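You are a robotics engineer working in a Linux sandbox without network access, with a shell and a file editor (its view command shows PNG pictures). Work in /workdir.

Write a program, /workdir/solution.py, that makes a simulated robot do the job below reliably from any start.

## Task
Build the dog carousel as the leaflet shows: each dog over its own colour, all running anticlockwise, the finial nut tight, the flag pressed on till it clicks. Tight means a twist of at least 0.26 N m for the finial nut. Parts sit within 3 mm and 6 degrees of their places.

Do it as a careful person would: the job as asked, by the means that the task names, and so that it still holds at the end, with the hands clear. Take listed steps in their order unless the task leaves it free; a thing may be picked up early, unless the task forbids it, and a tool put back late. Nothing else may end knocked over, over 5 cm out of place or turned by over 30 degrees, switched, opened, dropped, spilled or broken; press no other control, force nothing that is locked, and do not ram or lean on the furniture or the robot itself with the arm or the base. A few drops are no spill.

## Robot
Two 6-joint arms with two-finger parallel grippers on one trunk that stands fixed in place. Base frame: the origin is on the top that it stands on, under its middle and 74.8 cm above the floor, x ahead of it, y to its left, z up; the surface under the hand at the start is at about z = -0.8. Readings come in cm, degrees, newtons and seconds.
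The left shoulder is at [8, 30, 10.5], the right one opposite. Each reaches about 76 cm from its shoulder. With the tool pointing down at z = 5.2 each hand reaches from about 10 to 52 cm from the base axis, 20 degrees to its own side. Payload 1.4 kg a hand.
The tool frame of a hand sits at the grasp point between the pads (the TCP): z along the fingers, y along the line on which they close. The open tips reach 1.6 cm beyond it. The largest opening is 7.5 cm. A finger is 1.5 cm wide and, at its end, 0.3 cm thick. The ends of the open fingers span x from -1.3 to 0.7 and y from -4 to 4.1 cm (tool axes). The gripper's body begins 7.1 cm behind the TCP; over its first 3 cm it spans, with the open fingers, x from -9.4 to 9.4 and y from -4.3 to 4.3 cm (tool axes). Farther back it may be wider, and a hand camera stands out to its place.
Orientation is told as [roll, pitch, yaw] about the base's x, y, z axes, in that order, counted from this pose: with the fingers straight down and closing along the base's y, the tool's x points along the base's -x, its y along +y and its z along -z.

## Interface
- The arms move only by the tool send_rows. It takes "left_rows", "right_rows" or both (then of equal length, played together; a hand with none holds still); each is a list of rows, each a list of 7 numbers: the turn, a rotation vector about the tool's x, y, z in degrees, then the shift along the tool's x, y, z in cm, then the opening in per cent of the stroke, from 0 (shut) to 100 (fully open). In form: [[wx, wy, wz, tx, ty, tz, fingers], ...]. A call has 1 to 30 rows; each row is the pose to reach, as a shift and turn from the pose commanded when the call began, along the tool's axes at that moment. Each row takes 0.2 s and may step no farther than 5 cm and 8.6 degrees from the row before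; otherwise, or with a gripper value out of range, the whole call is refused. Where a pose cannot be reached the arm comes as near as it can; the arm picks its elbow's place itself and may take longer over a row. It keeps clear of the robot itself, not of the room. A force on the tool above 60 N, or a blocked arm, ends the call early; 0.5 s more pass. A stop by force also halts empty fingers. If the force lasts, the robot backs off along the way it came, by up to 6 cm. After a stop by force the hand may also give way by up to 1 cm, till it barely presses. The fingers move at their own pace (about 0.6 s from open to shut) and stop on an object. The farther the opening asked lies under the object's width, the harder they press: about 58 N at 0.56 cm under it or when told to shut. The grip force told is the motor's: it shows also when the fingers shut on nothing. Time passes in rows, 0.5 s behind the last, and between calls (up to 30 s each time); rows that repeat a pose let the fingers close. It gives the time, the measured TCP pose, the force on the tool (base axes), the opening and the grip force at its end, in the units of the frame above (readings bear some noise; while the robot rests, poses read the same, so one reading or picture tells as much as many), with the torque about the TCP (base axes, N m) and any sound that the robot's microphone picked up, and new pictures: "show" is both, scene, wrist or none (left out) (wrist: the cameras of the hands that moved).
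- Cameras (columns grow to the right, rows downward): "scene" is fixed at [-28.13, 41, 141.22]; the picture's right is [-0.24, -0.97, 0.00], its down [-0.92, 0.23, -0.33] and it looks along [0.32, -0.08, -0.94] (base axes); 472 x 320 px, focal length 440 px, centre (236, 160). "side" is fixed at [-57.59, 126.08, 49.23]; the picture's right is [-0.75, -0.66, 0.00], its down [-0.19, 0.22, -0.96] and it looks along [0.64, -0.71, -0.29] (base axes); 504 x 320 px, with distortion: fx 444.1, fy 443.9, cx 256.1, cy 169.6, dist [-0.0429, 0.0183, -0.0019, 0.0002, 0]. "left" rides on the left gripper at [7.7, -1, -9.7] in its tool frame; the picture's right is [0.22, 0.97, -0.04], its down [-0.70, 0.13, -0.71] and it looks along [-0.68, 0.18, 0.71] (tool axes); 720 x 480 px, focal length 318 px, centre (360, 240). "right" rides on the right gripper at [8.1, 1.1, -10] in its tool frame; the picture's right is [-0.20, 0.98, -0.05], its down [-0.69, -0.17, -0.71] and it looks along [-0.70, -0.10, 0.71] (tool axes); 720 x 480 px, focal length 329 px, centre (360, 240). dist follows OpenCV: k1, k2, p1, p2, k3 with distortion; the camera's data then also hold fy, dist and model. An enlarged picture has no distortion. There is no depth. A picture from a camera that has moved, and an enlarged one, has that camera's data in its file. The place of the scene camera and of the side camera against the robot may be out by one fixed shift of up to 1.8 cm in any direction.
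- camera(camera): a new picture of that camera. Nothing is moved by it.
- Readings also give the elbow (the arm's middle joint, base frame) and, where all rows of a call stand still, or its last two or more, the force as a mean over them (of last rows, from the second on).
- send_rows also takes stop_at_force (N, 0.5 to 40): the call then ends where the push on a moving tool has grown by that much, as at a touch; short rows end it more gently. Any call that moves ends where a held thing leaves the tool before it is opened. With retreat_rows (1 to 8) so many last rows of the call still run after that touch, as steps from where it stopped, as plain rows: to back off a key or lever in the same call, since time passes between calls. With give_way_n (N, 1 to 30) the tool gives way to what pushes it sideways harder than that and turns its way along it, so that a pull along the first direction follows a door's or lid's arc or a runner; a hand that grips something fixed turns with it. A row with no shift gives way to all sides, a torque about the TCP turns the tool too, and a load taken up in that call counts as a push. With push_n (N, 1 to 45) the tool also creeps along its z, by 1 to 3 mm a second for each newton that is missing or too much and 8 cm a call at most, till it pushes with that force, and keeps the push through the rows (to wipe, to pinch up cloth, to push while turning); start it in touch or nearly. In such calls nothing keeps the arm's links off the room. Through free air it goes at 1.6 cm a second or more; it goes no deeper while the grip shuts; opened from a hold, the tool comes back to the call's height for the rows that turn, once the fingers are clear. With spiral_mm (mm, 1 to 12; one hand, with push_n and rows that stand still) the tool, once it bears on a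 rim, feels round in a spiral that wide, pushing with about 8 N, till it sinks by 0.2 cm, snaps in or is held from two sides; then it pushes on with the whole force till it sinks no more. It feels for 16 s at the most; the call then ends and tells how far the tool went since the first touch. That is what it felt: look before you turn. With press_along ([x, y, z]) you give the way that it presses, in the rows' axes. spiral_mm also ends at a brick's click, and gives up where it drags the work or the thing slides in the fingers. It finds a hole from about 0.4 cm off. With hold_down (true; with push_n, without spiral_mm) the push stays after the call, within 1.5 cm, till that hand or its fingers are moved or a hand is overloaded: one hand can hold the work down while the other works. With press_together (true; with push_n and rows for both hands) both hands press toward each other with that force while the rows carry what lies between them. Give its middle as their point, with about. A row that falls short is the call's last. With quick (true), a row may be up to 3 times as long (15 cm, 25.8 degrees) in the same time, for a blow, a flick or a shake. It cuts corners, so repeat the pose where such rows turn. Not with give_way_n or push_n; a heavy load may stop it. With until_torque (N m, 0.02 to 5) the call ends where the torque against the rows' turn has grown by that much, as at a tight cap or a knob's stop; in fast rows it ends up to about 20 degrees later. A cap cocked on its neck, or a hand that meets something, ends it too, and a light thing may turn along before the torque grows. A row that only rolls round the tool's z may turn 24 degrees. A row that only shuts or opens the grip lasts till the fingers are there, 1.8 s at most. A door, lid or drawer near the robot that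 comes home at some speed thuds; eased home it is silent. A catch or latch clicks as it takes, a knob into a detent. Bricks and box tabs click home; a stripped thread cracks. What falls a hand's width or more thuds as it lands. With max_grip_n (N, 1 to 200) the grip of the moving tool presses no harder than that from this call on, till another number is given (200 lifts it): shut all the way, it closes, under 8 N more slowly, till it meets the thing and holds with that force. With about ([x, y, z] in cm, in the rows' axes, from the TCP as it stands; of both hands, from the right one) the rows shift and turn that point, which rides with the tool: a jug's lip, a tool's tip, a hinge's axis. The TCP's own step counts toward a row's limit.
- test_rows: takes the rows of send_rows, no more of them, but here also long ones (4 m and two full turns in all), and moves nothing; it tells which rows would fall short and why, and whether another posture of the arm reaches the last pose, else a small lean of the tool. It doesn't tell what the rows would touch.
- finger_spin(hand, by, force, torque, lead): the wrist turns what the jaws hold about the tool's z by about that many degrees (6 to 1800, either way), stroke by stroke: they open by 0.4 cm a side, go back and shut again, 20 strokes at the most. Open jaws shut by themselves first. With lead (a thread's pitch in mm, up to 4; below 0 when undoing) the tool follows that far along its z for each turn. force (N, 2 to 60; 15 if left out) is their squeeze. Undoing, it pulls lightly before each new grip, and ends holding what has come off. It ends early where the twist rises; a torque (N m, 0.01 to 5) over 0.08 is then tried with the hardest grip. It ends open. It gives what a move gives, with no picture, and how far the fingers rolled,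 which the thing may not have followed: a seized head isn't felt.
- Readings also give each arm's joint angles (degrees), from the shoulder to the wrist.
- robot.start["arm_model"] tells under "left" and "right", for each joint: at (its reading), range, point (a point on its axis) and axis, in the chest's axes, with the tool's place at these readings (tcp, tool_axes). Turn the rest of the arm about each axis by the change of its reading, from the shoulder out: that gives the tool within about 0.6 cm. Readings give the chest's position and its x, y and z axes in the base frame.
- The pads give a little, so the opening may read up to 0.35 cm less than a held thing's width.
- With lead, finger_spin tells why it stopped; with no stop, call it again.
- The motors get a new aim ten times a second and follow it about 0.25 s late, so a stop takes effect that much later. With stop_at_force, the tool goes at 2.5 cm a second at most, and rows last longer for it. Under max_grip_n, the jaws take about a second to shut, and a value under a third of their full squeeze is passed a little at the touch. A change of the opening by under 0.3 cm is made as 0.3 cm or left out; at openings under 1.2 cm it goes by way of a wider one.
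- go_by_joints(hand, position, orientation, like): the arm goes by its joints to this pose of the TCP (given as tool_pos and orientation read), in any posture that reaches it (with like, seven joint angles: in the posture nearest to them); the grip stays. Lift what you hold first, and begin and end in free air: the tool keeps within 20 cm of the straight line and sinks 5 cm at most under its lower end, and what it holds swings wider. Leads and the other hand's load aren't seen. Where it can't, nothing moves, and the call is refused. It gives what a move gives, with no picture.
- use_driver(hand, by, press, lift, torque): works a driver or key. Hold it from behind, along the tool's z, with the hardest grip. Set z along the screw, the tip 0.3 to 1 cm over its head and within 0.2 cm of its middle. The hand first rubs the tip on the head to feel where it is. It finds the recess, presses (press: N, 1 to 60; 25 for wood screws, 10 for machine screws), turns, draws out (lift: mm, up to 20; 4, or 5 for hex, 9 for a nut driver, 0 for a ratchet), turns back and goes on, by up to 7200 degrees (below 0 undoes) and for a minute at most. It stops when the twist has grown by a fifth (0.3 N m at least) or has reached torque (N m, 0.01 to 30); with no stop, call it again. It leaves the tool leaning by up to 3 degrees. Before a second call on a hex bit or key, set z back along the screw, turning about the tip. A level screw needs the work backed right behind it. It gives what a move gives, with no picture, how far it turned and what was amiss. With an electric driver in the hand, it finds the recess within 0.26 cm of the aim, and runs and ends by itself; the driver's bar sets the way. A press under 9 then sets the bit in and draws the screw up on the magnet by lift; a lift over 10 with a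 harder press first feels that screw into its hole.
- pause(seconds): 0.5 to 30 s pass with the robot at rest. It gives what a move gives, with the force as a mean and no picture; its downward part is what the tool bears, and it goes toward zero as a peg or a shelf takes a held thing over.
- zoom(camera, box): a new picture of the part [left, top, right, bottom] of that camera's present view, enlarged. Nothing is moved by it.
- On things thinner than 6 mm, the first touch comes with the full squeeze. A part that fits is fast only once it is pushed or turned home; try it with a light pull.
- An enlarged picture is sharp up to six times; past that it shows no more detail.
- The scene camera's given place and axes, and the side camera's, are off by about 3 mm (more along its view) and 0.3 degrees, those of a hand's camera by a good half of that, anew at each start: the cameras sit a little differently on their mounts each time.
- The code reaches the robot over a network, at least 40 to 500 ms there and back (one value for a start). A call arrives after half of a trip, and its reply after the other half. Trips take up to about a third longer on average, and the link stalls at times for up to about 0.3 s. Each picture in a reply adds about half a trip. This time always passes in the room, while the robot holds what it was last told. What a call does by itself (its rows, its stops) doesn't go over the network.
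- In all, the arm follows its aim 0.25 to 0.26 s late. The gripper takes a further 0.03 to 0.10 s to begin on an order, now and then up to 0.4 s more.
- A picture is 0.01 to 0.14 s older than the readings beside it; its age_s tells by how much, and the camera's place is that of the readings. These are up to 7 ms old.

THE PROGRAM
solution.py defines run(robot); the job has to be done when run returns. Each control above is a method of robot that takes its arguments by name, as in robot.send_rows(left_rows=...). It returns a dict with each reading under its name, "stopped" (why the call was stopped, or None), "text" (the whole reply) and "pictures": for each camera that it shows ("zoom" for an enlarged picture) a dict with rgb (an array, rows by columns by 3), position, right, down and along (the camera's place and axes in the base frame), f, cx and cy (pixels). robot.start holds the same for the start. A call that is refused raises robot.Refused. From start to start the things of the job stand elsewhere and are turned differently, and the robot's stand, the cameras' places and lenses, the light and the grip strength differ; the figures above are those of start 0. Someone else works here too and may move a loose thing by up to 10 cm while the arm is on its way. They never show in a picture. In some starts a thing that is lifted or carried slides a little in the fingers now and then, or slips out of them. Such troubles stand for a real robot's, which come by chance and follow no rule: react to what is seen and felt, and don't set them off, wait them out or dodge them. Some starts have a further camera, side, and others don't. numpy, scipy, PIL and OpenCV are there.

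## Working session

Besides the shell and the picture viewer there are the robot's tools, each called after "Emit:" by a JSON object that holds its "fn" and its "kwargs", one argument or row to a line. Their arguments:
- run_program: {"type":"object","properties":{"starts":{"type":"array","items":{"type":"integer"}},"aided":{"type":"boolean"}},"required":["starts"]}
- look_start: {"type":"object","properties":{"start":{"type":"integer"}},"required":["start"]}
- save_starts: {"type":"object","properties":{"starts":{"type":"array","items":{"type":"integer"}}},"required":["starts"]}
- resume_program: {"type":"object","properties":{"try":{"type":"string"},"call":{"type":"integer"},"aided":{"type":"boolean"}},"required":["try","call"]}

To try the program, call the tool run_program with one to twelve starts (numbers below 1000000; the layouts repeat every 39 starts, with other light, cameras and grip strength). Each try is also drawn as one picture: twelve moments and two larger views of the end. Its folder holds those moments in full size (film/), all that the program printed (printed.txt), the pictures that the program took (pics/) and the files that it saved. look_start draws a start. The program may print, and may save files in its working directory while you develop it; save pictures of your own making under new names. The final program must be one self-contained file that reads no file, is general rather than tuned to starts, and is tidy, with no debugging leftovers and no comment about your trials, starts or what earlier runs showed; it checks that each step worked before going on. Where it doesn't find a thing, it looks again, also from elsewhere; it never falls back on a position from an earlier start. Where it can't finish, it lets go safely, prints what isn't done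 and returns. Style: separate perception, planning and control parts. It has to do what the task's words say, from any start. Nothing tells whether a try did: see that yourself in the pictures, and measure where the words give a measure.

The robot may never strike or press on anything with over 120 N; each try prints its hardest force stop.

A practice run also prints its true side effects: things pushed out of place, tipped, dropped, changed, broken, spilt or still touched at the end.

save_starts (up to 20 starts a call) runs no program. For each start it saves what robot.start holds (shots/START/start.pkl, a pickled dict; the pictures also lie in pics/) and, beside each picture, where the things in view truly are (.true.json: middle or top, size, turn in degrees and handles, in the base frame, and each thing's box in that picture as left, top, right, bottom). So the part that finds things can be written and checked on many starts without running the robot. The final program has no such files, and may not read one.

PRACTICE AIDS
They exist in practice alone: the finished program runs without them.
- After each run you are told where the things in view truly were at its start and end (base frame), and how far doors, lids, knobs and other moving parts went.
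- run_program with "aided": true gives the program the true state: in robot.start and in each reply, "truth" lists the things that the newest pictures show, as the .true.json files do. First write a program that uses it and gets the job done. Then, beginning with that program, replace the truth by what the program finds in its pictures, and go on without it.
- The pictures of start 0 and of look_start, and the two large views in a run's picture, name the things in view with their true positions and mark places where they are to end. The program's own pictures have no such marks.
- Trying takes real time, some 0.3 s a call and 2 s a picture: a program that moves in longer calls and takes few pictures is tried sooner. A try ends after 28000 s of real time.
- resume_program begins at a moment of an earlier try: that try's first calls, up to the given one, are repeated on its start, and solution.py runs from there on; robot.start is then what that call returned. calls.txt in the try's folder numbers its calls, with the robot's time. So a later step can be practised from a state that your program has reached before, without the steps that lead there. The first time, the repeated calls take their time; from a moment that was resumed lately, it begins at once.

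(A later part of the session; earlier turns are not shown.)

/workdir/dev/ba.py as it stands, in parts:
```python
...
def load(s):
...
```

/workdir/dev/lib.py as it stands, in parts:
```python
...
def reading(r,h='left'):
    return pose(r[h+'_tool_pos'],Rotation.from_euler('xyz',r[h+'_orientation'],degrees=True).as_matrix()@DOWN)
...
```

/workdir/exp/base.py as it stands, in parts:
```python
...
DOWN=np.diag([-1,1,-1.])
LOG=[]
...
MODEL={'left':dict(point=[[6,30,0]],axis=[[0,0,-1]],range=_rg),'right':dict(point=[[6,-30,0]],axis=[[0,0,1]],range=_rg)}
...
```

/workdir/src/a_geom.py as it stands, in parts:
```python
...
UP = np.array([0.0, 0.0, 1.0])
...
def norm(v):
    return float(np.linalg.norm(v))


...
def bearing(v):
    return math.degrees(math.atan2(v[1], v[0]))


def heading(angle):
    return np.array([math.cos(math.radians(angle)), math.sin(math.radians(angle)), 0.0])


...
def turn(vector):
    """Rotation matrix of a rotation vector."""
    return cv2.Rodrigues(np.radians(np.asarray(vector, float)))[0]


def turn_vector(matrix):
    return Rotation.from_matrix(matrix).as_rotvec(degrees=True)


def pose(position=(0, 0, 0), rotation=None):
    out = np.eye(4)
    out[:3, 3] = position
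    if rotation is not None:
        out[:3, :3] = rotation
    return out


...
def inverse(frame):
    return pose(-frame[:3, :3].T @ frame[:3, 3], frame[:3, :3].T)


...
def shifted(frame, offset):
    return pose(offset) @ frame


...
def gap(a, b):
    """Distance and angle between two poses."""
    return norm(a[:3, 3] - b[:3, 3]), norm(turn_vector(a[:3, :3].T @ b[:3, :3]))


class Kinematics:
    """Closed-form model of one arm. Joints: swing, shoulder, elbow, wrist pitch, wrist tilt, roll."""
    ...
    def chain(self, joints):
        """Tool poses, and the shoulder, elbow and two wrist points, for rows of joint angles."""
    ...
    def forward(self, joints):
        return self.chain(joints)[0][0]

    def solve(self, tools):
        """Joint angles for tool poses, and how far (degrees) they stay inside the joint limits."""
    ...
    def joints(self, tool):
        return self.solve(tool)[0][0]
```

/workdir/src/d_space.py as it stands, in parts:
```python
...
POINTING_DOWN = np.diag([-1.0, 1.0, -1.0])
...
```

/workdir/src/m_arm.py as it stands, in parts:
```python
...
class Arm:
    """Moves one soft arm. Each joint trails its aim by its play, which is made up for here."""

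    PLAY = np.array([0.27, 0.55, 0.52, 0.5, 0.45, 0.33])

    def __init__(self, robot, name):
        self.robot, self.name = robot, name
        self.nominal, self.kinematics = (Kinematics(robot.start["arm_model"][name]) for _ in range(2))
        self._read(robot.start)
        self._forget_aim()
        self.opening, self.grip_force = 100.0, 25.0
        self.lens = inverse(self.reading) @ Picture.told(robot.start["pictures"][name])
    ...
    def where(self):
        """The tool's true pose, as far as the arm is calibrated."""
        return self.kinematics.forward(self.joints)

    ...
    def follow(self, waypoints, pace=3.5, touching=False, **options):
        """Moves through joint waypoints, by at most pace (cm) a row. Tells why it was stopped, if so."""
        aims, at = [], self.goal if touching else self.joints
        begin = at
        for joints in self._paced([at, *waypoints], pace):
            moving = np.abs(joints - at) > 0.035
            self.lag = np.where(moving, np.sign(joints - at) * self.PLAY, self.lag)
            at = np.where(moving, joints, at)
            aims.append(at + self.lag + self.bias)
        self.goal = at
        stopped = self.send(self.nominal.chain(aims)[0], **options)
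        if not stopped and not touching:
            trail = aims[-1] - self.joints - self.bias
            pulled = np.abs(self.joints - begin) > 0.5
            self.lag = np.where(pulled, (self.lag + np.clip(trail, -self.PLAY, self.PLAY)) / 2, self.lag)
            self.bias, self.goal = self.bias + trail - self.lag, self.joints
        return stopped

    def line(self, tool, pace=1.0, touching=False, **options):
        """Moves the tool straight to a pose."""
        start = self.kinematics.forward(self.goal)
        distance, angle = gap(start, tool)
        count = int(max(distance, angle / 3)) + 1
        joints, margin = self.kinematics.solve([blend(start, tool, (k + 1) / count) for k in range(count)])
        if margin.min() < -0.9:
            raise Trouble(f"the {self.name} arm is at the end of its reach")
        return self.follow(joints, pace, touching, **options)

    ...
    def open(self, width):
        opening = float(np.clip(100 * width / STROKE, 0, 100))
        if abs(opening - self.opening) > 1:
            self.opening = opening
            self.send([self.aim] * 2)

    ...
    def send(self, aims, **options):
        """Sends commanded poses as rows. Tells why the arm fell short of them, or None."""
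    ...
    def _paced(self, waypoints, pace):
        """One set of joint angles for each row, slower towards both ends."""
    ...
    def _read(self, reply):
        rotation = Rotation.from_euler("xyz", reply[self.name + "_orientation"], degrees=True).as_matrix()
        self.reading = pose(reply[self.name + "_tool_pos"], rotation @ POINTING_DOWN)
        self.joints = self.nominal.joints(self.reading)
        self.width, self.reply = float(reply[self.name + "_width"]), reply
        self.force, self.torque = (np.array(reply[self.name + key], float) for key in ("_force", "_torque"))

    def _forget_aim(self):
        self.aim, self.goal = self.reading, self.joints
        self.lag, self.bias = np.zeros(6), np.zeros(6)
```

View /workdir/v/a.png

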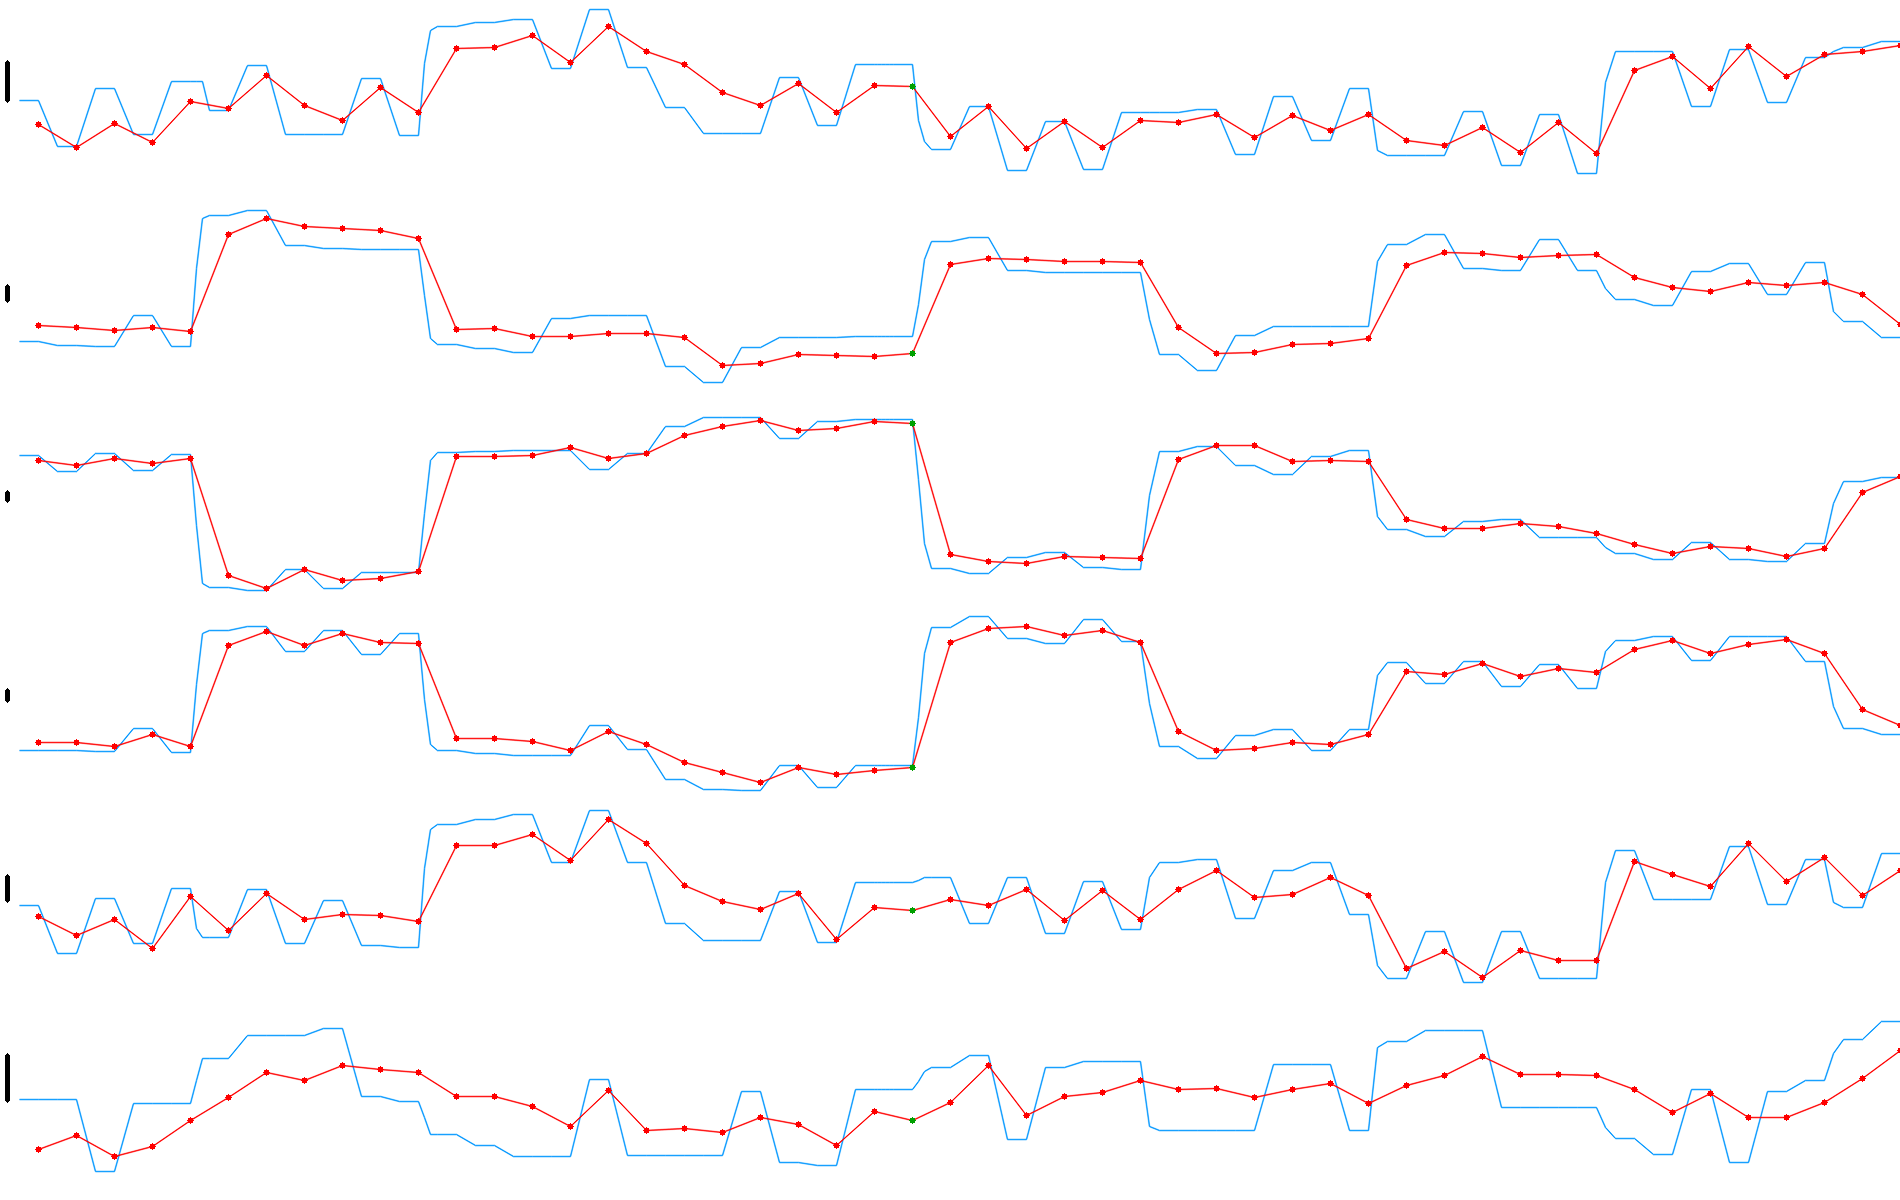

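```bash
cd /workdir && cat > dev/u7.py <<'E'
exec(open('dev/lib.py').read())
L=pickle.load(open(sys.argv[1]+'/log.pkl','rb'))
use=np.array([e[0] in('settle',) for e in L]);R=[]
for j in range(6):
    def run(p):
        d,al,g,rho=p;lag=0;c=L[0][1][j];out=[];n=0
        for e in L:
            q=e[1][j]
            for v in e[2][:,j]:
                nl=np.clip(lag+(v-c)*(1-al),-d,d);q+=(v-c)-(nl-lag);lag=nl;c=v
            q-=n*(1-rho);n*=rho
            r=e[3][j]-q;out.append(r);lag=np.clip(lag-g*r,-d,d);n+=r
        return np.array(out)[use]
    r0=optimize.least_squares(lambda p:run([p[0],0,0,1]),[.3]);r=optimize.least_squares(run,[.4,.1,.3,.9])
    print(j,r0.x,'%.3f'%r0.fun.std(),r.x,'%.3f'%r.fun.std());R.append(r.fun)
R=np.array(R);print(np.corrcoef(R))
n=np.array([len(e[2]) for e in L])[use];mv=np.array([np.abs(b[2][-1]-a[2][-1]).max() for a,b in zip([L[0]]+L,L)])[use]
for k in np.unique(n):print(k,(n==k).sum(),R[:,n==k].std(1))
for a,b in((0,.5),(.5,1.3),(1.3,2),(2,50)):print(a,b,((mv>a)&(mv<b)).sum(),R[:,(mv>a)&(mv<b)].std(1))
E
python3 dev/u7.py runs/014_start2; cat exp/e1.py exp/e2.py
```

```text
0 [0.18] 0.119 [0.32 0.48 0.61 1.  ] 0.100
1 [0.6] 0.182 [0.67 0.04 0.54 0.97] 0.172
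2 [0.47] 0.329 [ 0.52  0.14 -0.06  0.24] 0.263
3 [0.39] 0.267 [0.55 0.44 0.06 0.49] 0.237
4 [0.32] 0.201 [0.39 0.38 0.48 0.98] 0.189
5 [0.29] 0.152 [0.49 0.3  0.85 1.  ] 0.135
[[ 1.    0.06 -0.06  0.09  0.57  0.39]
 [ 0.06  1.   -0.52  0.4   0.04  0.07]
 [-0.06 -0.52  1.   -0.69  0.05 -0.02]
 [ 0.09  0.4  -0.69  1.    0.03 -0.02]
 [ 0.57  0.04  0.05  0.03  1.    0.43]
 [ 0.39  0.07 -0.02 -0.02  0.43  1.  ]]
1 299 [0.1  0.16 0.27 0.24 0.19 0.13]
2 22 [0.13 0.21 0.23 0.21 0.2  0.14]
3 25 [0.11 0.21 0.27 0.23 0.19 0.13]
0 0.5 9 [0.09 0.14 0.11 0.16 0.17 0.11]
0.5 1.3 209 [0.09 0.16 0.27 0.24 0.18 0.14]
1.3 2 79 [0.1  0.16 0.27 0.23 0.19 0.13]
2 50 49 [0.12 0.22 0.25 0.22 0.21 0.14]
def main(robot):
    A=XArm(robot,'left');K=A.K
    A.jump(leanpose(K,[38,38,22],35))
    sc=robot.start['pictures']['scene']
    A.jline(leanpose(K,[42,30,36],90))
    for roll in (0,45,90,-90):
        T=leanpose(K,[38,-2,36],90,roll)
        A.jline(T,'show')
        zoomat(robot,'scene',sc,place(T,[-2,0,-11]),16,'grip')
        zoomat(robot,'scene',sc,place(T,[-2,0,-3]),6,'grip')
    A.open=0
    for roll in (-90,0):
        T=leanpose(K,[38,-2,36],90,roll)
        A.jline(T,'show');A.rows([T]*3,'show')
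        zoomat(robot,'scene',sc,place(T,[-2,0,-11]),16,'grip')
        zoomat(robot,'scene',sc,place(T,[-2,0,-3]),6,'grip')
    r=robot.camera(camera='left');print(r.keys(),r['text'])
    rng=np.random.default_rng(0)
    d=np.array(robot.start['truth'][0]['centre']);d[2]=0
    n=0
    while n<24:
        p=d+[rng.uniform(-8,5),rng.uniform(-6,8),rng.uniform(23,28)]
        T=leanpose(K,p,rng.uniform(10,35),rng.uniform(-110,110),rng.uniform(-50,50))
        if K.solve(T)[1][0]<2 or place(T,[8,-1,-10])[2]<26: continue
        A.jline(T,'cal');shot(robot,'left','calpic');n+=1
def main(robot):
    A=XArm(robot,'left');K=A.K
    A.jump(leanpose(K,[38,38,22],35))
    sc=robot.start['pictures']['scene']
    A.jline(leanpose(K,[42,30,36],90))
    p=np.array([36,3,38.])
    for op,roll,c in ((100,0,[-4,0,-7]),(0,0,[-4,0,-7]),(0,90,[-2,0,-8]),(0,-90,[-2,0,-8])):
        A.open=op
        v=unit(p-sc['position']);z=heading(bearing(p-K.base));z=unit(z-(z@v)*v)
        T=pose(p,np.stack([v,np.cross(z,v),z],1)@turn([0,0,roll]))@pose(-np.array(c))
        print(K.solve(T))
        A.jline(T,'show');A.rows([T]*3,'show')
        zoomat(robot,'scene',sc,place(T,[-2,0,-14]),17,'grip')
        zoomat(robot,'scene',sc,place(T,[-3,0,-5]),8,'grip')
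```

```bash
cd /workdir && cat >> dev/u7.py <<'E'
K=Kinematics(MODEL['left'])
def twist(A,B): return np.r_[turn_vector(A[:3,:3]@B[:3,:3].T),A[:3,3]-B[:3,3]]
idx=np.flatnonzero(use);X=np.array([twist(K.forward(L[i][3]),K.forward(L[i][3]-r)) for i,r in zip(idx,R.T)])
C=np.array([twist(K.forward(L[i][2][-1]),K.forward(L[i-1][2][-1])) for i in idx])
print('cart res',X.std(0));print('autocorr',[[round(np.corrcoef(X[k:,j],X[:-k,j])[0,1],2) for j in range(6)] for k in(1,2,3,4)])
print(np.linalg.lstsq(C,X,rcond=None)[0])
E=np.array([twist(e[4],K.forward(e[2][-1])) for e in L]);Q=np.array([e[3]-e[2][-1] for e in L])
for i in range(0,len(L),24):print(i,E[i:i+24].mean(0),Q[i:i+24].mean(0))
for i in range(200,222):
    D=inverse(K.forward(L[i-1][2][-1]))@K.forward(L[i][2][-1]);M=inverse(L[i-1][4])@L[i][4]
    print(turn_vector(D[:3,:3]),D[:3,3],'|',turn_vector(M[:3,:3]),M[:3,3],L[i][5],L[i][6])
E
python3 dev/u7.py runs/014_start2 | tail -n 47
```

```text
2 50 49 [0.12 0.22 0.25 0.22 0.21 0.14]
cart res [0.16 0.22 0.15 0.07 0.06 0.11]
autocorr [[np.float64(-0.13), np.float64(-0.0), np.float64(-0.26), np.float64(0.04), np.float64(-0.1), np.float64(0.01)], [np.float64(-0.02), np.float64(-0.02), np.float64(-0.14), np.float64(0.03), np.float64(-0.09), np.float64(0.06)], [np.float64(0.02), np.float64(0.05), np.float64(0.04), np.float64(0.01), np.float64(-0.01), np.float64(0.09)], [np.float64(0.08), np.float64(0.04), np.float64(-0.09), np.float64(-0.06), np.float64(0.03), np.float64(-0.04)]]
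[[-0.   -0.    0.02 -0.    0.    0.01]
 [ 0.   -0.01  0.01  0.01  0.02 -0.02]
 [ 0.    0.01 -0.03 -0.01 -0.01 -0.  ]
 [-0.03  0.06  0.02 -0.02  0.   -0.06]
 [-0.03  0.02 -0.05 -0.01  0.   -0.02]
 [ 0.01 -0.01 -0.    0.01  0.01 -0.01]]
0 [-0.2   0.28  0.01 -0.01  0.   -0.12] [-0.03  0.2   0.01  0.14 -0.03 -0.  ]
24 [-0.1   0.23 -0.12  0.04  0.07 -0.09] [-0.08  0.3  -0.15  0.1  -0.06 -0.19]
48 [-0.15  0.08  0.06 -0.01 -0.03 -0.07] [-0.    0.01  0.13  0.   -0.06  0.09]
72 [-0.13  0.13 -0.12  0.03 -0.02 -0.02] [ 0.04  0.19 -0.19  0.18 -0.07 -0.06]
96 [-0.07  0.08 -0.04  0.03  0.03 -0.04] [-0.04  0.16 -0.1   0.05 -0.05 -0.06]
120 [-0.1   0.28 -0.02  0.02  0.   -0.1 ] [ 0.04  0.21 -0.03  0.11  0.06  0.  ]
144 [-0.15  0.26  0.04  0.   -0.05 -0.13] [0.09 0.12 0.1  0.07 0.06 0.12]
168 [-0.09  0.35 -0.09 -0.04 -0.01 -0.14] [ 0.02  0.11  0.12  0.11  0.04 -0.11]
192 [-0.11  0.35  0.01 -0.02  0.01 -0.18] [ 0.01  0.17  0.08  0.1   0.08 -0.03]
216 [ 0.    0.02 -0.08 -0.04 -0.08  0.03] [ 0.07 -0.14  0.08  0.07  0.01 -0.01]
240 [-0.08  0.21  0.07 -0.05 -0.03 -0.09] [ 0.03 -0.    0.13  0.09  0.09  0.06]
264 [-0.17  0.31  0.   -0.   -0.04 -0.14] [ 0.06  0.2  -0.06  0.22  0.05  0.05]
288 [-0.08  0.07  0.04 -0.05 -0.04 -0.1 ] [ 0.   -0.16  0.4  -0.15 -0.01  0.05]
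312 [ 0.1   0.09 -0.09 -0.07  0.01 -0.02] [-0.02 -0.13  0.18 -0.02  0.05 -0.16]
336 [-0.16  0.1  -0.   -0.11 -0.06 -0.05] [-0.06 -0.19  0.28  0.07 -0.11  0.01]
360 [-0.13  0.41  0.11 -0.05 -0.04 -0.2 ] [0.09 0.11 0.19 0.12 0.19 0.11]
[0.04 0.06 0.  ] [ 0.06 -0.25 -0.01] | [-0.04  0.3   0.08] [ 0.14 -0.27  0.13] [-2.1  0.6 -1.6] [-0.01 -0.05 -0.11]
[ 0.66 -1.29 -0.47] [-0.62  0.13 -0.51] | [ 0.21 -0.4  -0.4 ] [-0.18  0.09 -0.19] [ 0.7 -0.7 -1. ] [0.05 0.07 0.  ]
[-0.7   1.19  1.4 ] [ 0.65 -0.13  0.42] | [-0.15  0.11  0.49] [ 0.11 -0.11  0.11] [2.7 2.7 2.7] [-0.1  -0.06  0.03]
[ 0.61  1.08 -1.27] [0.08 0.1  0.25] | [ 0.47  0.4  -0.33] [ 0.11 -0.01 -0.11] [-5.  -3.4 -4.7] [ 0.06 -0.07 -0.05]
[-0.76 -1.19  0.6 ] [-0.12 -0.17 -0.26] | [-0.78 -0.4   0.17] [-0.11 -0.09  0.08] [0.4 1.3 1.2] [-0.04 -0.01 -0.05]
[ 0.82  1.5  -0.83] [-1.31 -0.07 -0.51] | [ 0.67  0.3  -0.33] [-1.41 -0.16 -0.91] [-3.8 -3.4 -4.9] [ 0.09 -0.02  0.  ]
[-0.7   0.21  0.22] [ 0.04 -0.14  0.07] | [-0.54  0.4   0.08] [-0.04 -0.1   0.04] [0.8 2.5 2.8] [-0.02  0.03 -0.1 ]
[ 0.64 -1.16 -0.74] [-0.08  0.32 -0.32] | [ 0.33  0.3  -0.25] [0.29 0.14 0.32] [5.2 2.6 4. ] [ 0.02  0.12 -0.05]
[-0.92 -0.35 -0.07] [-0.2   0.24 -0.64] | [-0.23 -0.21 -0.33] [-0.12  0.15 -0.37] [-0.9 -2.9 -4.6] [ 0.03 -0.06 -0.01]
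[ 1.42 -0.1   1.37] [ 0.05 -0.76  0.47] | [ 0.29 -0.39  0.42] [-0.14 -0.32  0.04] [5.2 3.1 5.8] [-0.03  0.15  0.04]
[-0.4   1.07 -0.6 ] [ 0.46  0.53 -0.08] | [-0.07  0.2  -0.25] [ 0.19  0.21 -0.03] [2.9 2.1 2.6] [ 0.   -0.01  0.  ]
[-1.77 -0.91  1.56] [ 1.15 -0.21  1.1 ] | [-1.11  0.    0.98] [ 1.48 -0.1   0.98] [4.8 3.8 4.4] [-0.13  0.02  0.  ]
[-0.08 -0.16  0.16] [-0.02  0.01 -0.05] | [0. 0. 0.] [-0.   -0.01  0.01] [3.6 3.5 2.7] [-0.09  0.02 -0.02]
[-0.08 -0.16  0.16] [-0.02  0.01 -0.07] | [-0.13 -0.3   0.24] [-0.05 -0.04 -0.15] [4.1 2.6 3.8] [-0.09  0.02  0.01]
[ 0.65  1.24 -0.52] [0.26 0.15 0.84] | [ 0.34  0.1  -0.08] [0.1  0.11 0.25] [ 0.4 -0.4  0.7] [-0.03  0.02  0.09]
[-0.67  0.28 -0.21] [-0.05 -0.29 -0.51] | [-0.6  0.3  0. ] [ 0.02 -0.11 -0.3 ] [-2.4 -0.5 -1. ] [ 0.01  0.01 -0.13]
[ 0.68 -0.1   0.21] [0.08 0.27 0.51] | [ 0.31 -0.3   0.16] [-0.1   0.12  0.2 ] [ 0.  -0.9 -0.9] [ 0.05 -0.06  0.07]
[ 0.96 -1.5  -0.42] [-0.   -0.   -0.48] | [ 0.78  0.2  -0.16] [ 0.26 -0.14  0.39] [5.7 1.6 3.1] [-0.01  0.06  0.08]
[ 0.15 -0.5  -0.27] [ 0.    0.13 -0.14] | [ 0.13 -0.9  -0.24] [-0.07  0.16 -0.41] [4.6 1.6 3.7] [0.03 0.08 0.04]
[ 0.01  1.31 -0.74] [ 0.28 -0.04  0.87] | [ 0.07 -0.   -0.32] [0.04 0.07 0.23] [2.4 0.5 3.7] [0.05 0.06 0.03]
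[-0.62  0.13  1.38] [-0.19 -0.16 -0.37] | [-0.17  0.4   0.32] [ 0.01 -0.1  -0.08] [-5.8 -1.4 -5.7] [ 0.   -0.11 -0.05]
[ 0.72  0.02 -0.48] [0.15 0.14 0.49] | [ 0.74 -0.3  -0.08] [-0.11  0.01  0.04] [0.5 0.5 2.3] [-0.01  0.01  0.04]
```

```bash
cd /workdir && cat > exp/e6.py <<'E'

import pickle,time
def run(robot):
    A=Arm(robot,'left');K=A.kinematics;rng=np.random.default_rng(0);LOG=[];t0=time.time()
    b=np.clip(bearing(A.where()[:3,3]-K.base),30,60)
    T0=pose(K.base+34*heading(b)+24*UP,turn([0,0,b])@turn([0,-35,0])@POINTING_DOWN);q=K.joints(T0);A.follow([q])
    def log(tag): LOG.append((tag,A.aim.copy(),A.reading.copy(),A.force,A.torque,A.reply['time_s']))
    d=np.array([1,-1,1,1,1,1.]);sg=1
    for tag,step,n,rows,hold,kw in(('tiny',.05,40,1,0,{}),('mid',.4,24,1,0,{}),('mid5',.4,24,5,0,{}),('midhold',.4,24,1,4,{}),('big',1.,14,1,0,{}),('saf',.6,20,1,0,dict(stop_at_force=40))):
        sg=-sg;q=q+sg*d*2;A.send([K.forward(q)]);log('go')
        for i in range(n):
            A.send([K.forward(q+sg*d*step*min((k+1)/rows,1)) for k in range(rows+hold)],**kw);q=q+sg*d*step;log(tag)
    for tag in('hold','pause')*3:
        sg=-sg;q=q+sg*d*2;A.send([K.forward(q)]);log(tag)
        for i in range(6):
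            if tag=='hold':A.send([A.aim]*2)
            else:A._read(robot.pause(seconds=1))
            log(tag)
    pickle.dump(LOG,open('log.pkl','wb'));print('wall',time.time()-t0,len(LOG))
E
cat src/a_geom.py src/b_shapes.py src/c_fit.py src/d_space.py src/m_arm.py exp/e6.py > solution.py
cat > dev/u8.py <<'E'
exec(open('dev/lib.py').read())
L=pickle.load(open(sys.argv[1]+'/log.pkl','rb'));K=Kinematics(MODEL['left'])
def twist(A,B): return np.r_[turn_vector(A[:3,:3]@B[:3,:3].T),A[:3,3]-B[:3,3]]
X=np.array([np.r_[K.joints(e[2])-K.joints(e[1]),twist(e[2],e[1])*[.6,.6,.6,2,2,2]] for e in L])
im=np.full((1440,1500,3),255,np.uint8);w=1500/len(L)
for j in range(12):
    cv2.line(im,(0,60+120*j),(1500,60+120*j),(200,200,200));cv2.polylines(im,[np.int32([(i*w,60+120*j-70*v) for i,v in enumerate(X[:,j])])],0,(0,0,255) if j<6 else (255,0,0),1,cv2.LINE_AA)
for i,e in enumerate(L):
    if e[0]!=L[i-1][0] and e[0]!='go':cv2.line(im,(int(i*w),0),(int(i*w),1440),(0,200,0));cv2.putText(im,e[0],(int(i*w),12),0,.5,(0,0,0))
cv2.imwrite('v/a.png',im)
for t in('tiny','mid','mid5','midhold','big','saf'):print(t,X[[e[0]==t for e in L]].std(0)/np.r_[[1]*6,.6,.6,.6,2,2,2])
E
```

```text
(no output)
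```

Emit:
{"fn": "run_program", "kwargs": {
  "starts": [2],
  "aided": true
}}

```text
start 2: the program ran to its end; ended at 212 s after 195 calls; force stops 0; side effects: none; picture: runs/015_start2/film.png
truly, at the start (base frame, cm): carousel deck middle [31.5, 4.7, 8.7], turned 96.0 degrees; column foot middle [9.4, 10.2, -0.4], turned 53.0 degrees; carousel column middle [21.4, 38.2, 3.9], turned -102.0 degrees; carousel ceiling middle [32.6, -16.2, 0.7], turned -75.0 degrees; striped carousel roof middle [42.6, 25.2, 1.6], turned -79.0 degrees; carousel pole middle [22.1, 21.7, 5.5], turned 140.0 degrees; red card dog middle [19.7, -5.4, 0.6], turned 1.0 degrees; carousel pole middle [21.5, 18.0, 5.5], turned -18.0 degrees; orange card dog middle [29.2, 24.9, 0.6], turned 129.0 degrees; carousel pole middle [20.8, 14.3, 5.5], turned -163.0 degrees; yellow card dog middle [13.5, 4.4, 0.6], turned 61.0 degrees; carousel pole middle [25.8, 21.1, 5.5], turned -177.0 degrees; green card dog middle [46.1, -6.5, 0.6], turned 165.0 degrees; carousel pole middle [25.2, 17.4, 5.5], turned -66.0 degrees; blue card dog middle [20.4, -16.0, 0.6], turned 107.0 degrees; carousel pole middle [24.5, 13.7, 5.5], turned 118.0 degrees
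truly, at the end (base frame, cm): carousel deck middle [31.5, 4.7, 8.7], turned 96.0 degrees; column foot middle [9.4, 10.2, -0.4], turned 53.0 degrees; carousel column middle [21.4, 38.2, 3.9], turned -102.0 degrees; carousel ceiling middle [32.6, -16.2, 0.7], turned -75.0 degrees; striped carousel roof middle [42.6, 25.2, 1.6], turned -79.0 degrees; carousel pole middle [22.1, 21.7, 5.5], turned 140.0 degrees; red card dog middle [19.7, -5.4, 0.6], turned 1.0 degrees; carousel pole middle [21.5, 18.0, 5.5], turned -18.0 degrees; orange card dog middle [29.2, 24.9, 0.6], turned 129.0 degrees; carousel pole middle [20.8, 14.3, 5.5], turned -163.0 degrees; yellow card dog middle [13.5, 4.4, 0.6], turned 61.0 degrees; carousel pole middle [25.8, 21.1, 5.5], turned -177.0 degrees; green card dog middle [46.1, -6.5, 0.6], turned 165.0 degrees; carousel pole middle [25.2, 17.4, 5.5], turned -66.0 degrees; blue card dog middle [20.4, -16.0, 0.6], turned 107.0 degrees; carousel pole middle [24.5, 13.7, 5.5], turned 118.0 degrees
wall 86.68174862861633 194
```

```bash
cd /workdir && python3 dev/u8.py runs/015_start2
```

```text
tiny [0.1  0.14 0.22 0.17 0.15 0.17 0.16 0.26 0.09 0.11 0.06 0.09]
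mid [0.13 0.18 0.22 0.17 0.2  0.2  0.13 0.18 0.16 0.07 0.06 0.07]
mid5 [0.1  0.14 0.18 0.17 0.16 0.14 0.16 0.18 0.13 0.08 0.05 0.06]
midhold [0.14 0.14 0.16 0.22 0.16 0.16 0.09 0.22 0.15 0.11 0.05 0.07]
big [0.07 0.17 0.21 0.14 0.14 0.16 0.17 0.13 0.15 0.05 0.07 0.06]
saf [0.09 0.13 0.17 0.17 0.2  0.15 0.17 0.18 0.15 0.06 0.06 0.07]
```

View /workdir/v/a.png

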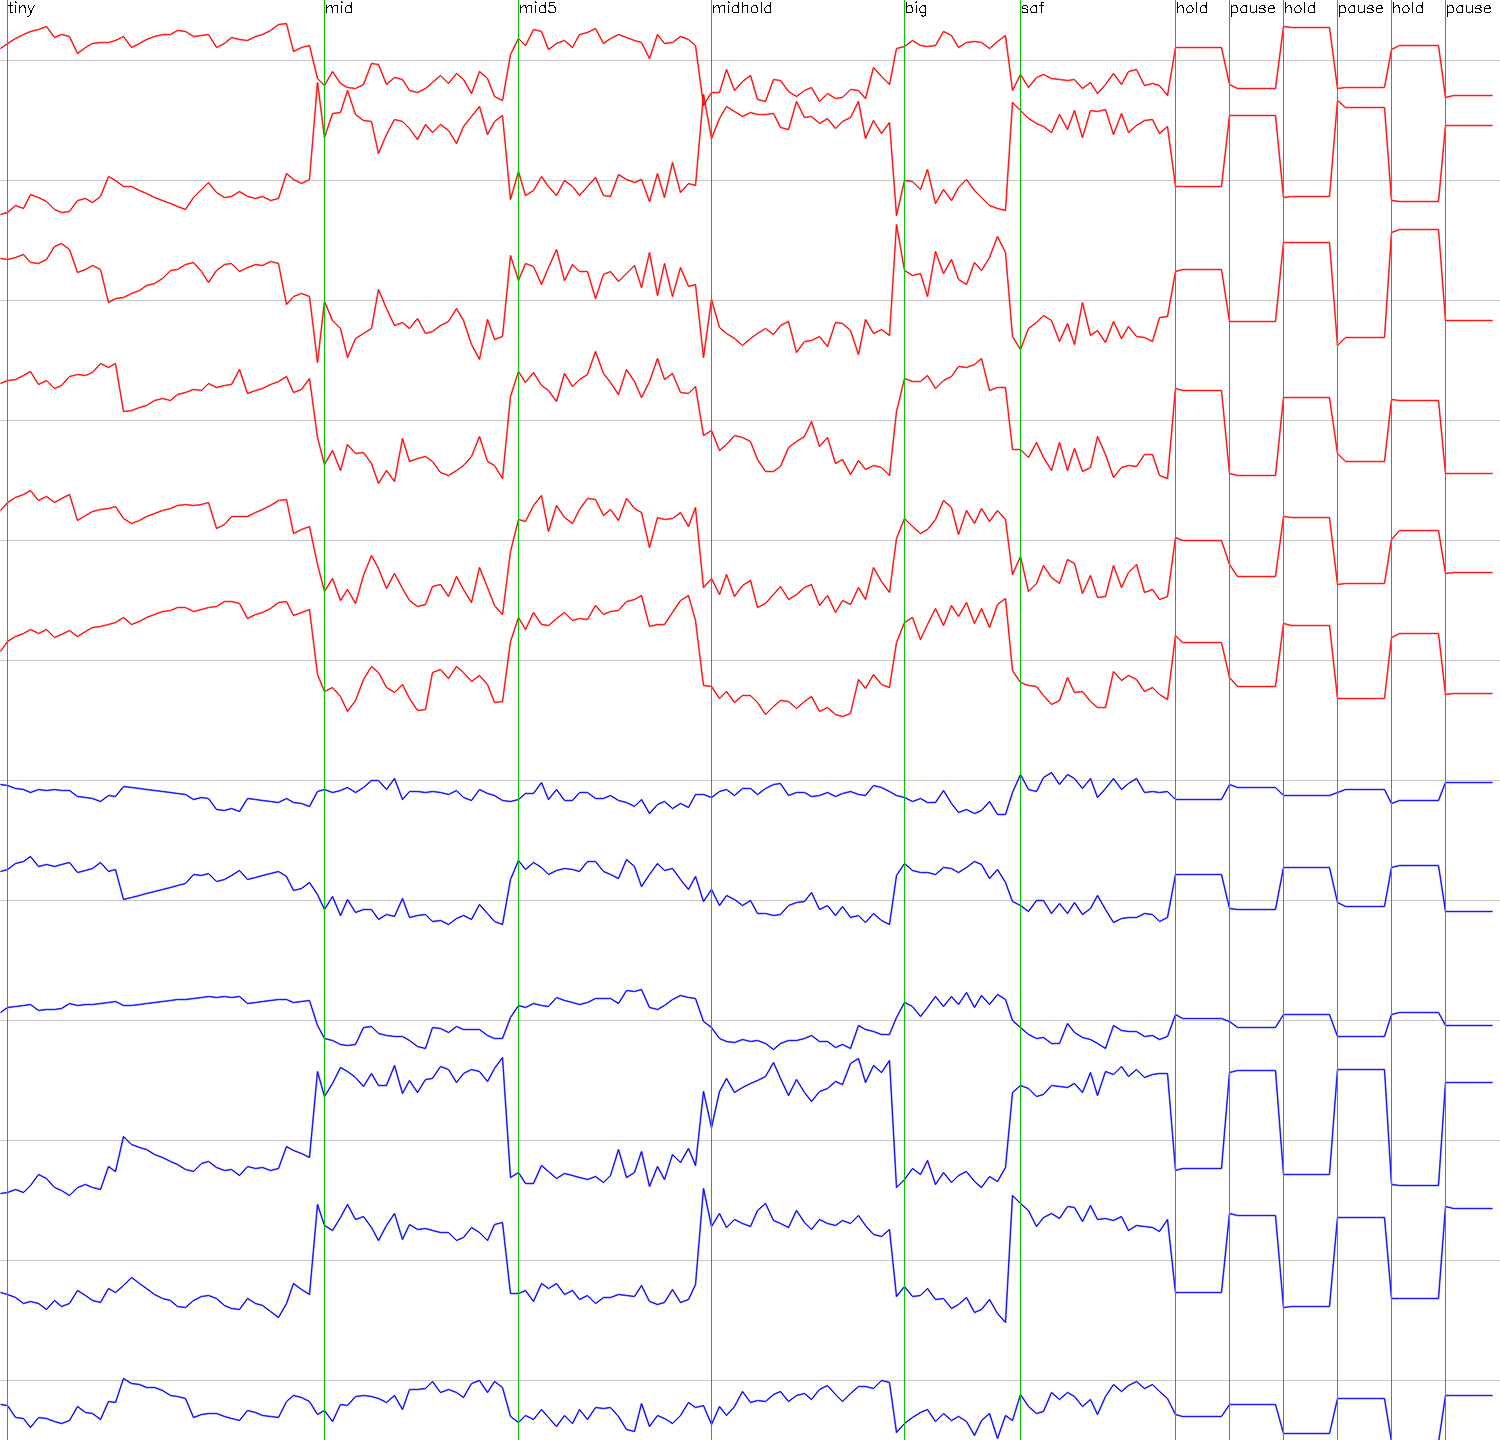

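```bash
cd /workdir && cat > dev/u9.py <<'E'
exec(open('dev/lib.py').read())
def twist(A,B): return np.r_[turn_vector(A[:3,:3]@B[:3,:3].T),A[:3,3]-B[:3,3]]
K=Kinematics(MODEL['left']);K2=Kinematics(MODEL['left'])
for s in (1,3,6,9,11,31):
    o,C=pickle.load(open(f'dev/cal{s}.pkl','rb'))['left']
    def f(x,o):
        K2.offsets=x[:6];K2.base=K.base+x[6:9];return np.array([twist(M,K2.forward(q)@pose(x[9:]))*[1,1,1,3,3,3] for q,qc,M,I,t in o]).ravel()
    x=optimize.least_squares(lambda x:f(x,o),np.zeros(12),loss='soft_l1',f_scale=.3,max_nfev=10).x;f(x,o)
    n=[e for e in o if e[4]=='near'];q=np.array([e[0] for e in n]);c=np.array([e[1] for e in n]);m=np.array([K2.joints(e[2]@pose(-x[9:])) for e in n])
    def play(d,c):
        y=c[0]-np.sign(c[0]-c.mean(0))*d;out=[]
        for v in c: y=np.clip(y,v-d,v+d);out.append(y)
        return np.array(out)
    cen=lambda a:(a[1:]-a[1:].mean(0))
    d=optimize.least_squares(lambda d:cen(m-play(d,c)).ravel(),np.ones(6)*.4).x
    cart=lambda a:cen(np.array([twist(K.forward(u),K.forward(v)) for u,v in zip(a-a.mean(0)+m.mean(0),m)])).std(0)
    print(s,'true-read',cart(q),'true-play',cart(play(d,c)),'d',d)
E
python3 dev/u9.py
```

```text
1 true-read [0.06 0.05 0.15 0.03 0.05 0.02] true-play [0.07 0.21 0.1  0.09 0.05 0.06] d [0.28 0.59 0.65 0.62 0.51 0.42]
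3 true-read [0.04 0.04 0.16 0.05 0.07 0.03] true-play [0.19 0.15 0.11 0.06 0.09 0.12] d [0.38 0.6  0.63 0.46 0.52 0.28]
6 true-read [0.05 0.08 0.12 0.06 0.03 0.02] true-play [0.15 0.11 0.14 0.07 0.06 0.05] d [0.39 0.42 0.51 0.46 0.48 0.27]
9 true-read [0.06 0.04 0.17 0.02 0.05 0.02] true-play [0.15 0.18 0.19 0.09 0.12 0.09] d [0.41 0.57 0.41 0.51 0.48 0.29]
11 true-read [0.03 0.03 0.14 0.03 0.08 0.03] true-play [0.14 0.17 0.21 0.07 0.15 0.06] d [0.28 0.58 0.57 0.42 0.43 0.44]
31 true-read [0.04 0.08 0.18 0.08 0.05 0.01] true-play [0.22 0.16 0.13 0.11 0.15 0.13] d [0.52 0.5  0.23 0.4  0.48 0.33]
```

```bash
cd /workdir && python3 - <<'E'
s=open('src/m_arm.py').read()
a=s.index('        aims, at = [], self.goal');b=s.index('    def line(')
s=s[:a]+'''        aims, begin = [], self.joints
        at = self.goal if touching else self.joints
        for joints in self._paced([at, *waypoints], pace):
            step = np.where(np.abs(joints - at) > 0.05, joints - at, 0.0)
            self.lag = self.lag + np.where(step, 0.7, 0.3) * (np.sign(step) * self.PLAY - self.lag)
            self.wander = self.wander * math.exp(-np.abs(step).max() / 2)
            at = at + step
            aims.append(at + self.lag + self.sag + self.wander)
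        self.goal = at
        stopped = self.send(self.nominal.chain(aims)[0], **options)
        if not stopped and not touching:
            trail, went = aims[-1] - self.joints - self.sag, self.joints - begin
            self.lag = np.where(went * np.sign(self.lag) > 0.12, np.sign(self.lag) * self.PLAY,
                                np.clip(trail - self.wander, -self.PLAY, self.PLAY))
            self.sag, self.wander = self.sag + 0.2 * (trail - self.lag), 0.8 * (trail - self.lag)
            self.goal = self.joints
        return stopped

'''+s[b:]
s=s.replace("self.lag, self.bias = np.zeros(6), np.zeros(6)","self.lag, self.sag, self.wander = np.zeros((3, 6))").replace("[0.27, 0.55, 0.52, 0.5, 0.45, 0.33]","[0.27, 0.53, 0.5, 0.5, 0.45, 0.36]")
open('src/m_arm.py','w').write(s)
E
cat > dev/mockarm.py <<'E'
class MockArm:
    def __init__(s,start,h,rng):
        s.K=Kinematics(start['arm_model'][h]);s.aim=reading(start,h);s.q=s.K.joints(s.aim);s.n=np.zeros(6);s.rng=rng;s.h=h
        s.d=np.array([.28,.55,.53,.53,.48,.38])*rng.uniform(.8,1.2,6);s.width=7.5
    def rows(s,rows,each=None):
        a0=s.aim;text=''
        assert 1<=len(rows)<=30
        for r in rows:
            T=a0@pose(r[3:6],turn(r[:3]));d,a=gap(s.aim,T);assert d<=5 and a<=8.6 and 0<=r[6]<=100
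            rho=np.exp(-max(d,a/3)/.7);s.n=rho*s.n+np.sqrt(1-rho**2)*s.rng.normal(size=6)*[.15,.15,.15,.07,.07,.07]
            c,m=s.K.solve(T@pose(s.n[3:],turn(s.n[:3])));s.aim=T
            if s.K.solve(T)[1][0]<-.3: text='out of reach';s.aim=s.K.forward(np.clip(c[0],*s.K.limits.T));print('   OUT OF REACH',s.h,c[0])
            c=np.clip(c[0],*s.K.limits.T);s.q=np.clip(s.q,c-s.d,c+s.d)
            if each:each(s,r[6])
        return text
    def read(s):
        T=s.K.forward(s.q)
        return {s.h+'_tool_pos':np.round(T[:3,3],2),s.h+'_orientation':np.round(Rotation.from_matrix(T[:3,:3]@DOWN).as_euler('xyz',degrees=True),1),s.h+'_width':s.width,s.h+'_force':[0,0,0],s.h+'_torque':[0,0,0]}
E
cat > dev/u10.py <<'E'
exec(open('dev/lib.py').read());exec(open('dev/mockarm.py').read())
class R:
    start=pickle.load(open('shots/2/start.pkl','rb'))
    def __init__(s,rng):s.a=MockArm(s.start,'left',rng);s.n=0
    def send_rows(s,left_rows):s.n+=1;t=s.a.rows(left_rows);return dict(s.a.read(),stopped=None,text=t)
E=[];D1=[];D2=[]
for seed in range(8):
    rng=np.random.default_rng(seed);r=R(rng);A=Arm(r,'left');K=A.kinematics
    T0=pose(K.base+36*heading(30)+15*UP,turn([0,0,30])@turn([0,-20,0])@POINTING_DOWN);A.follow([K.joints(T0)])
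    for i in range(30):
        T=shifted(T0,rng.normal(size=3)*.3);e=[]
        for k in range(8):A.line(T);e.append(norm(A.where()[:3,3]-T[:3,3]))
        E.append(e)
        if i%2: A.line(shifted(T,-UP*.5));D1.append(norm((A.where()-T)[:2,3]))
        else:
            for k in range(1,6):A.line(shifted(T,-UP*.1*k))
            D2.append(norm((A.where()-T)[:2,3]))
print(np.sqrt(np.mean(np.square(E),0))*10,np.sqrt(np.mean(np.minimum.accumulate(E,1)**2,0))*10,np.percentile(D1,[50,90])*10,np.percentile(D2,[50,90])*10)
E
python3 dev/u10.py
```

```text
[2.   1.24 1.2  1.09 1.04 1.02 1.04 1.04] [2.   1.12 0.9  0.75 0.65 0.59 0.54 0.5 ] [0.83 1.72] [0.38 0.78]
```

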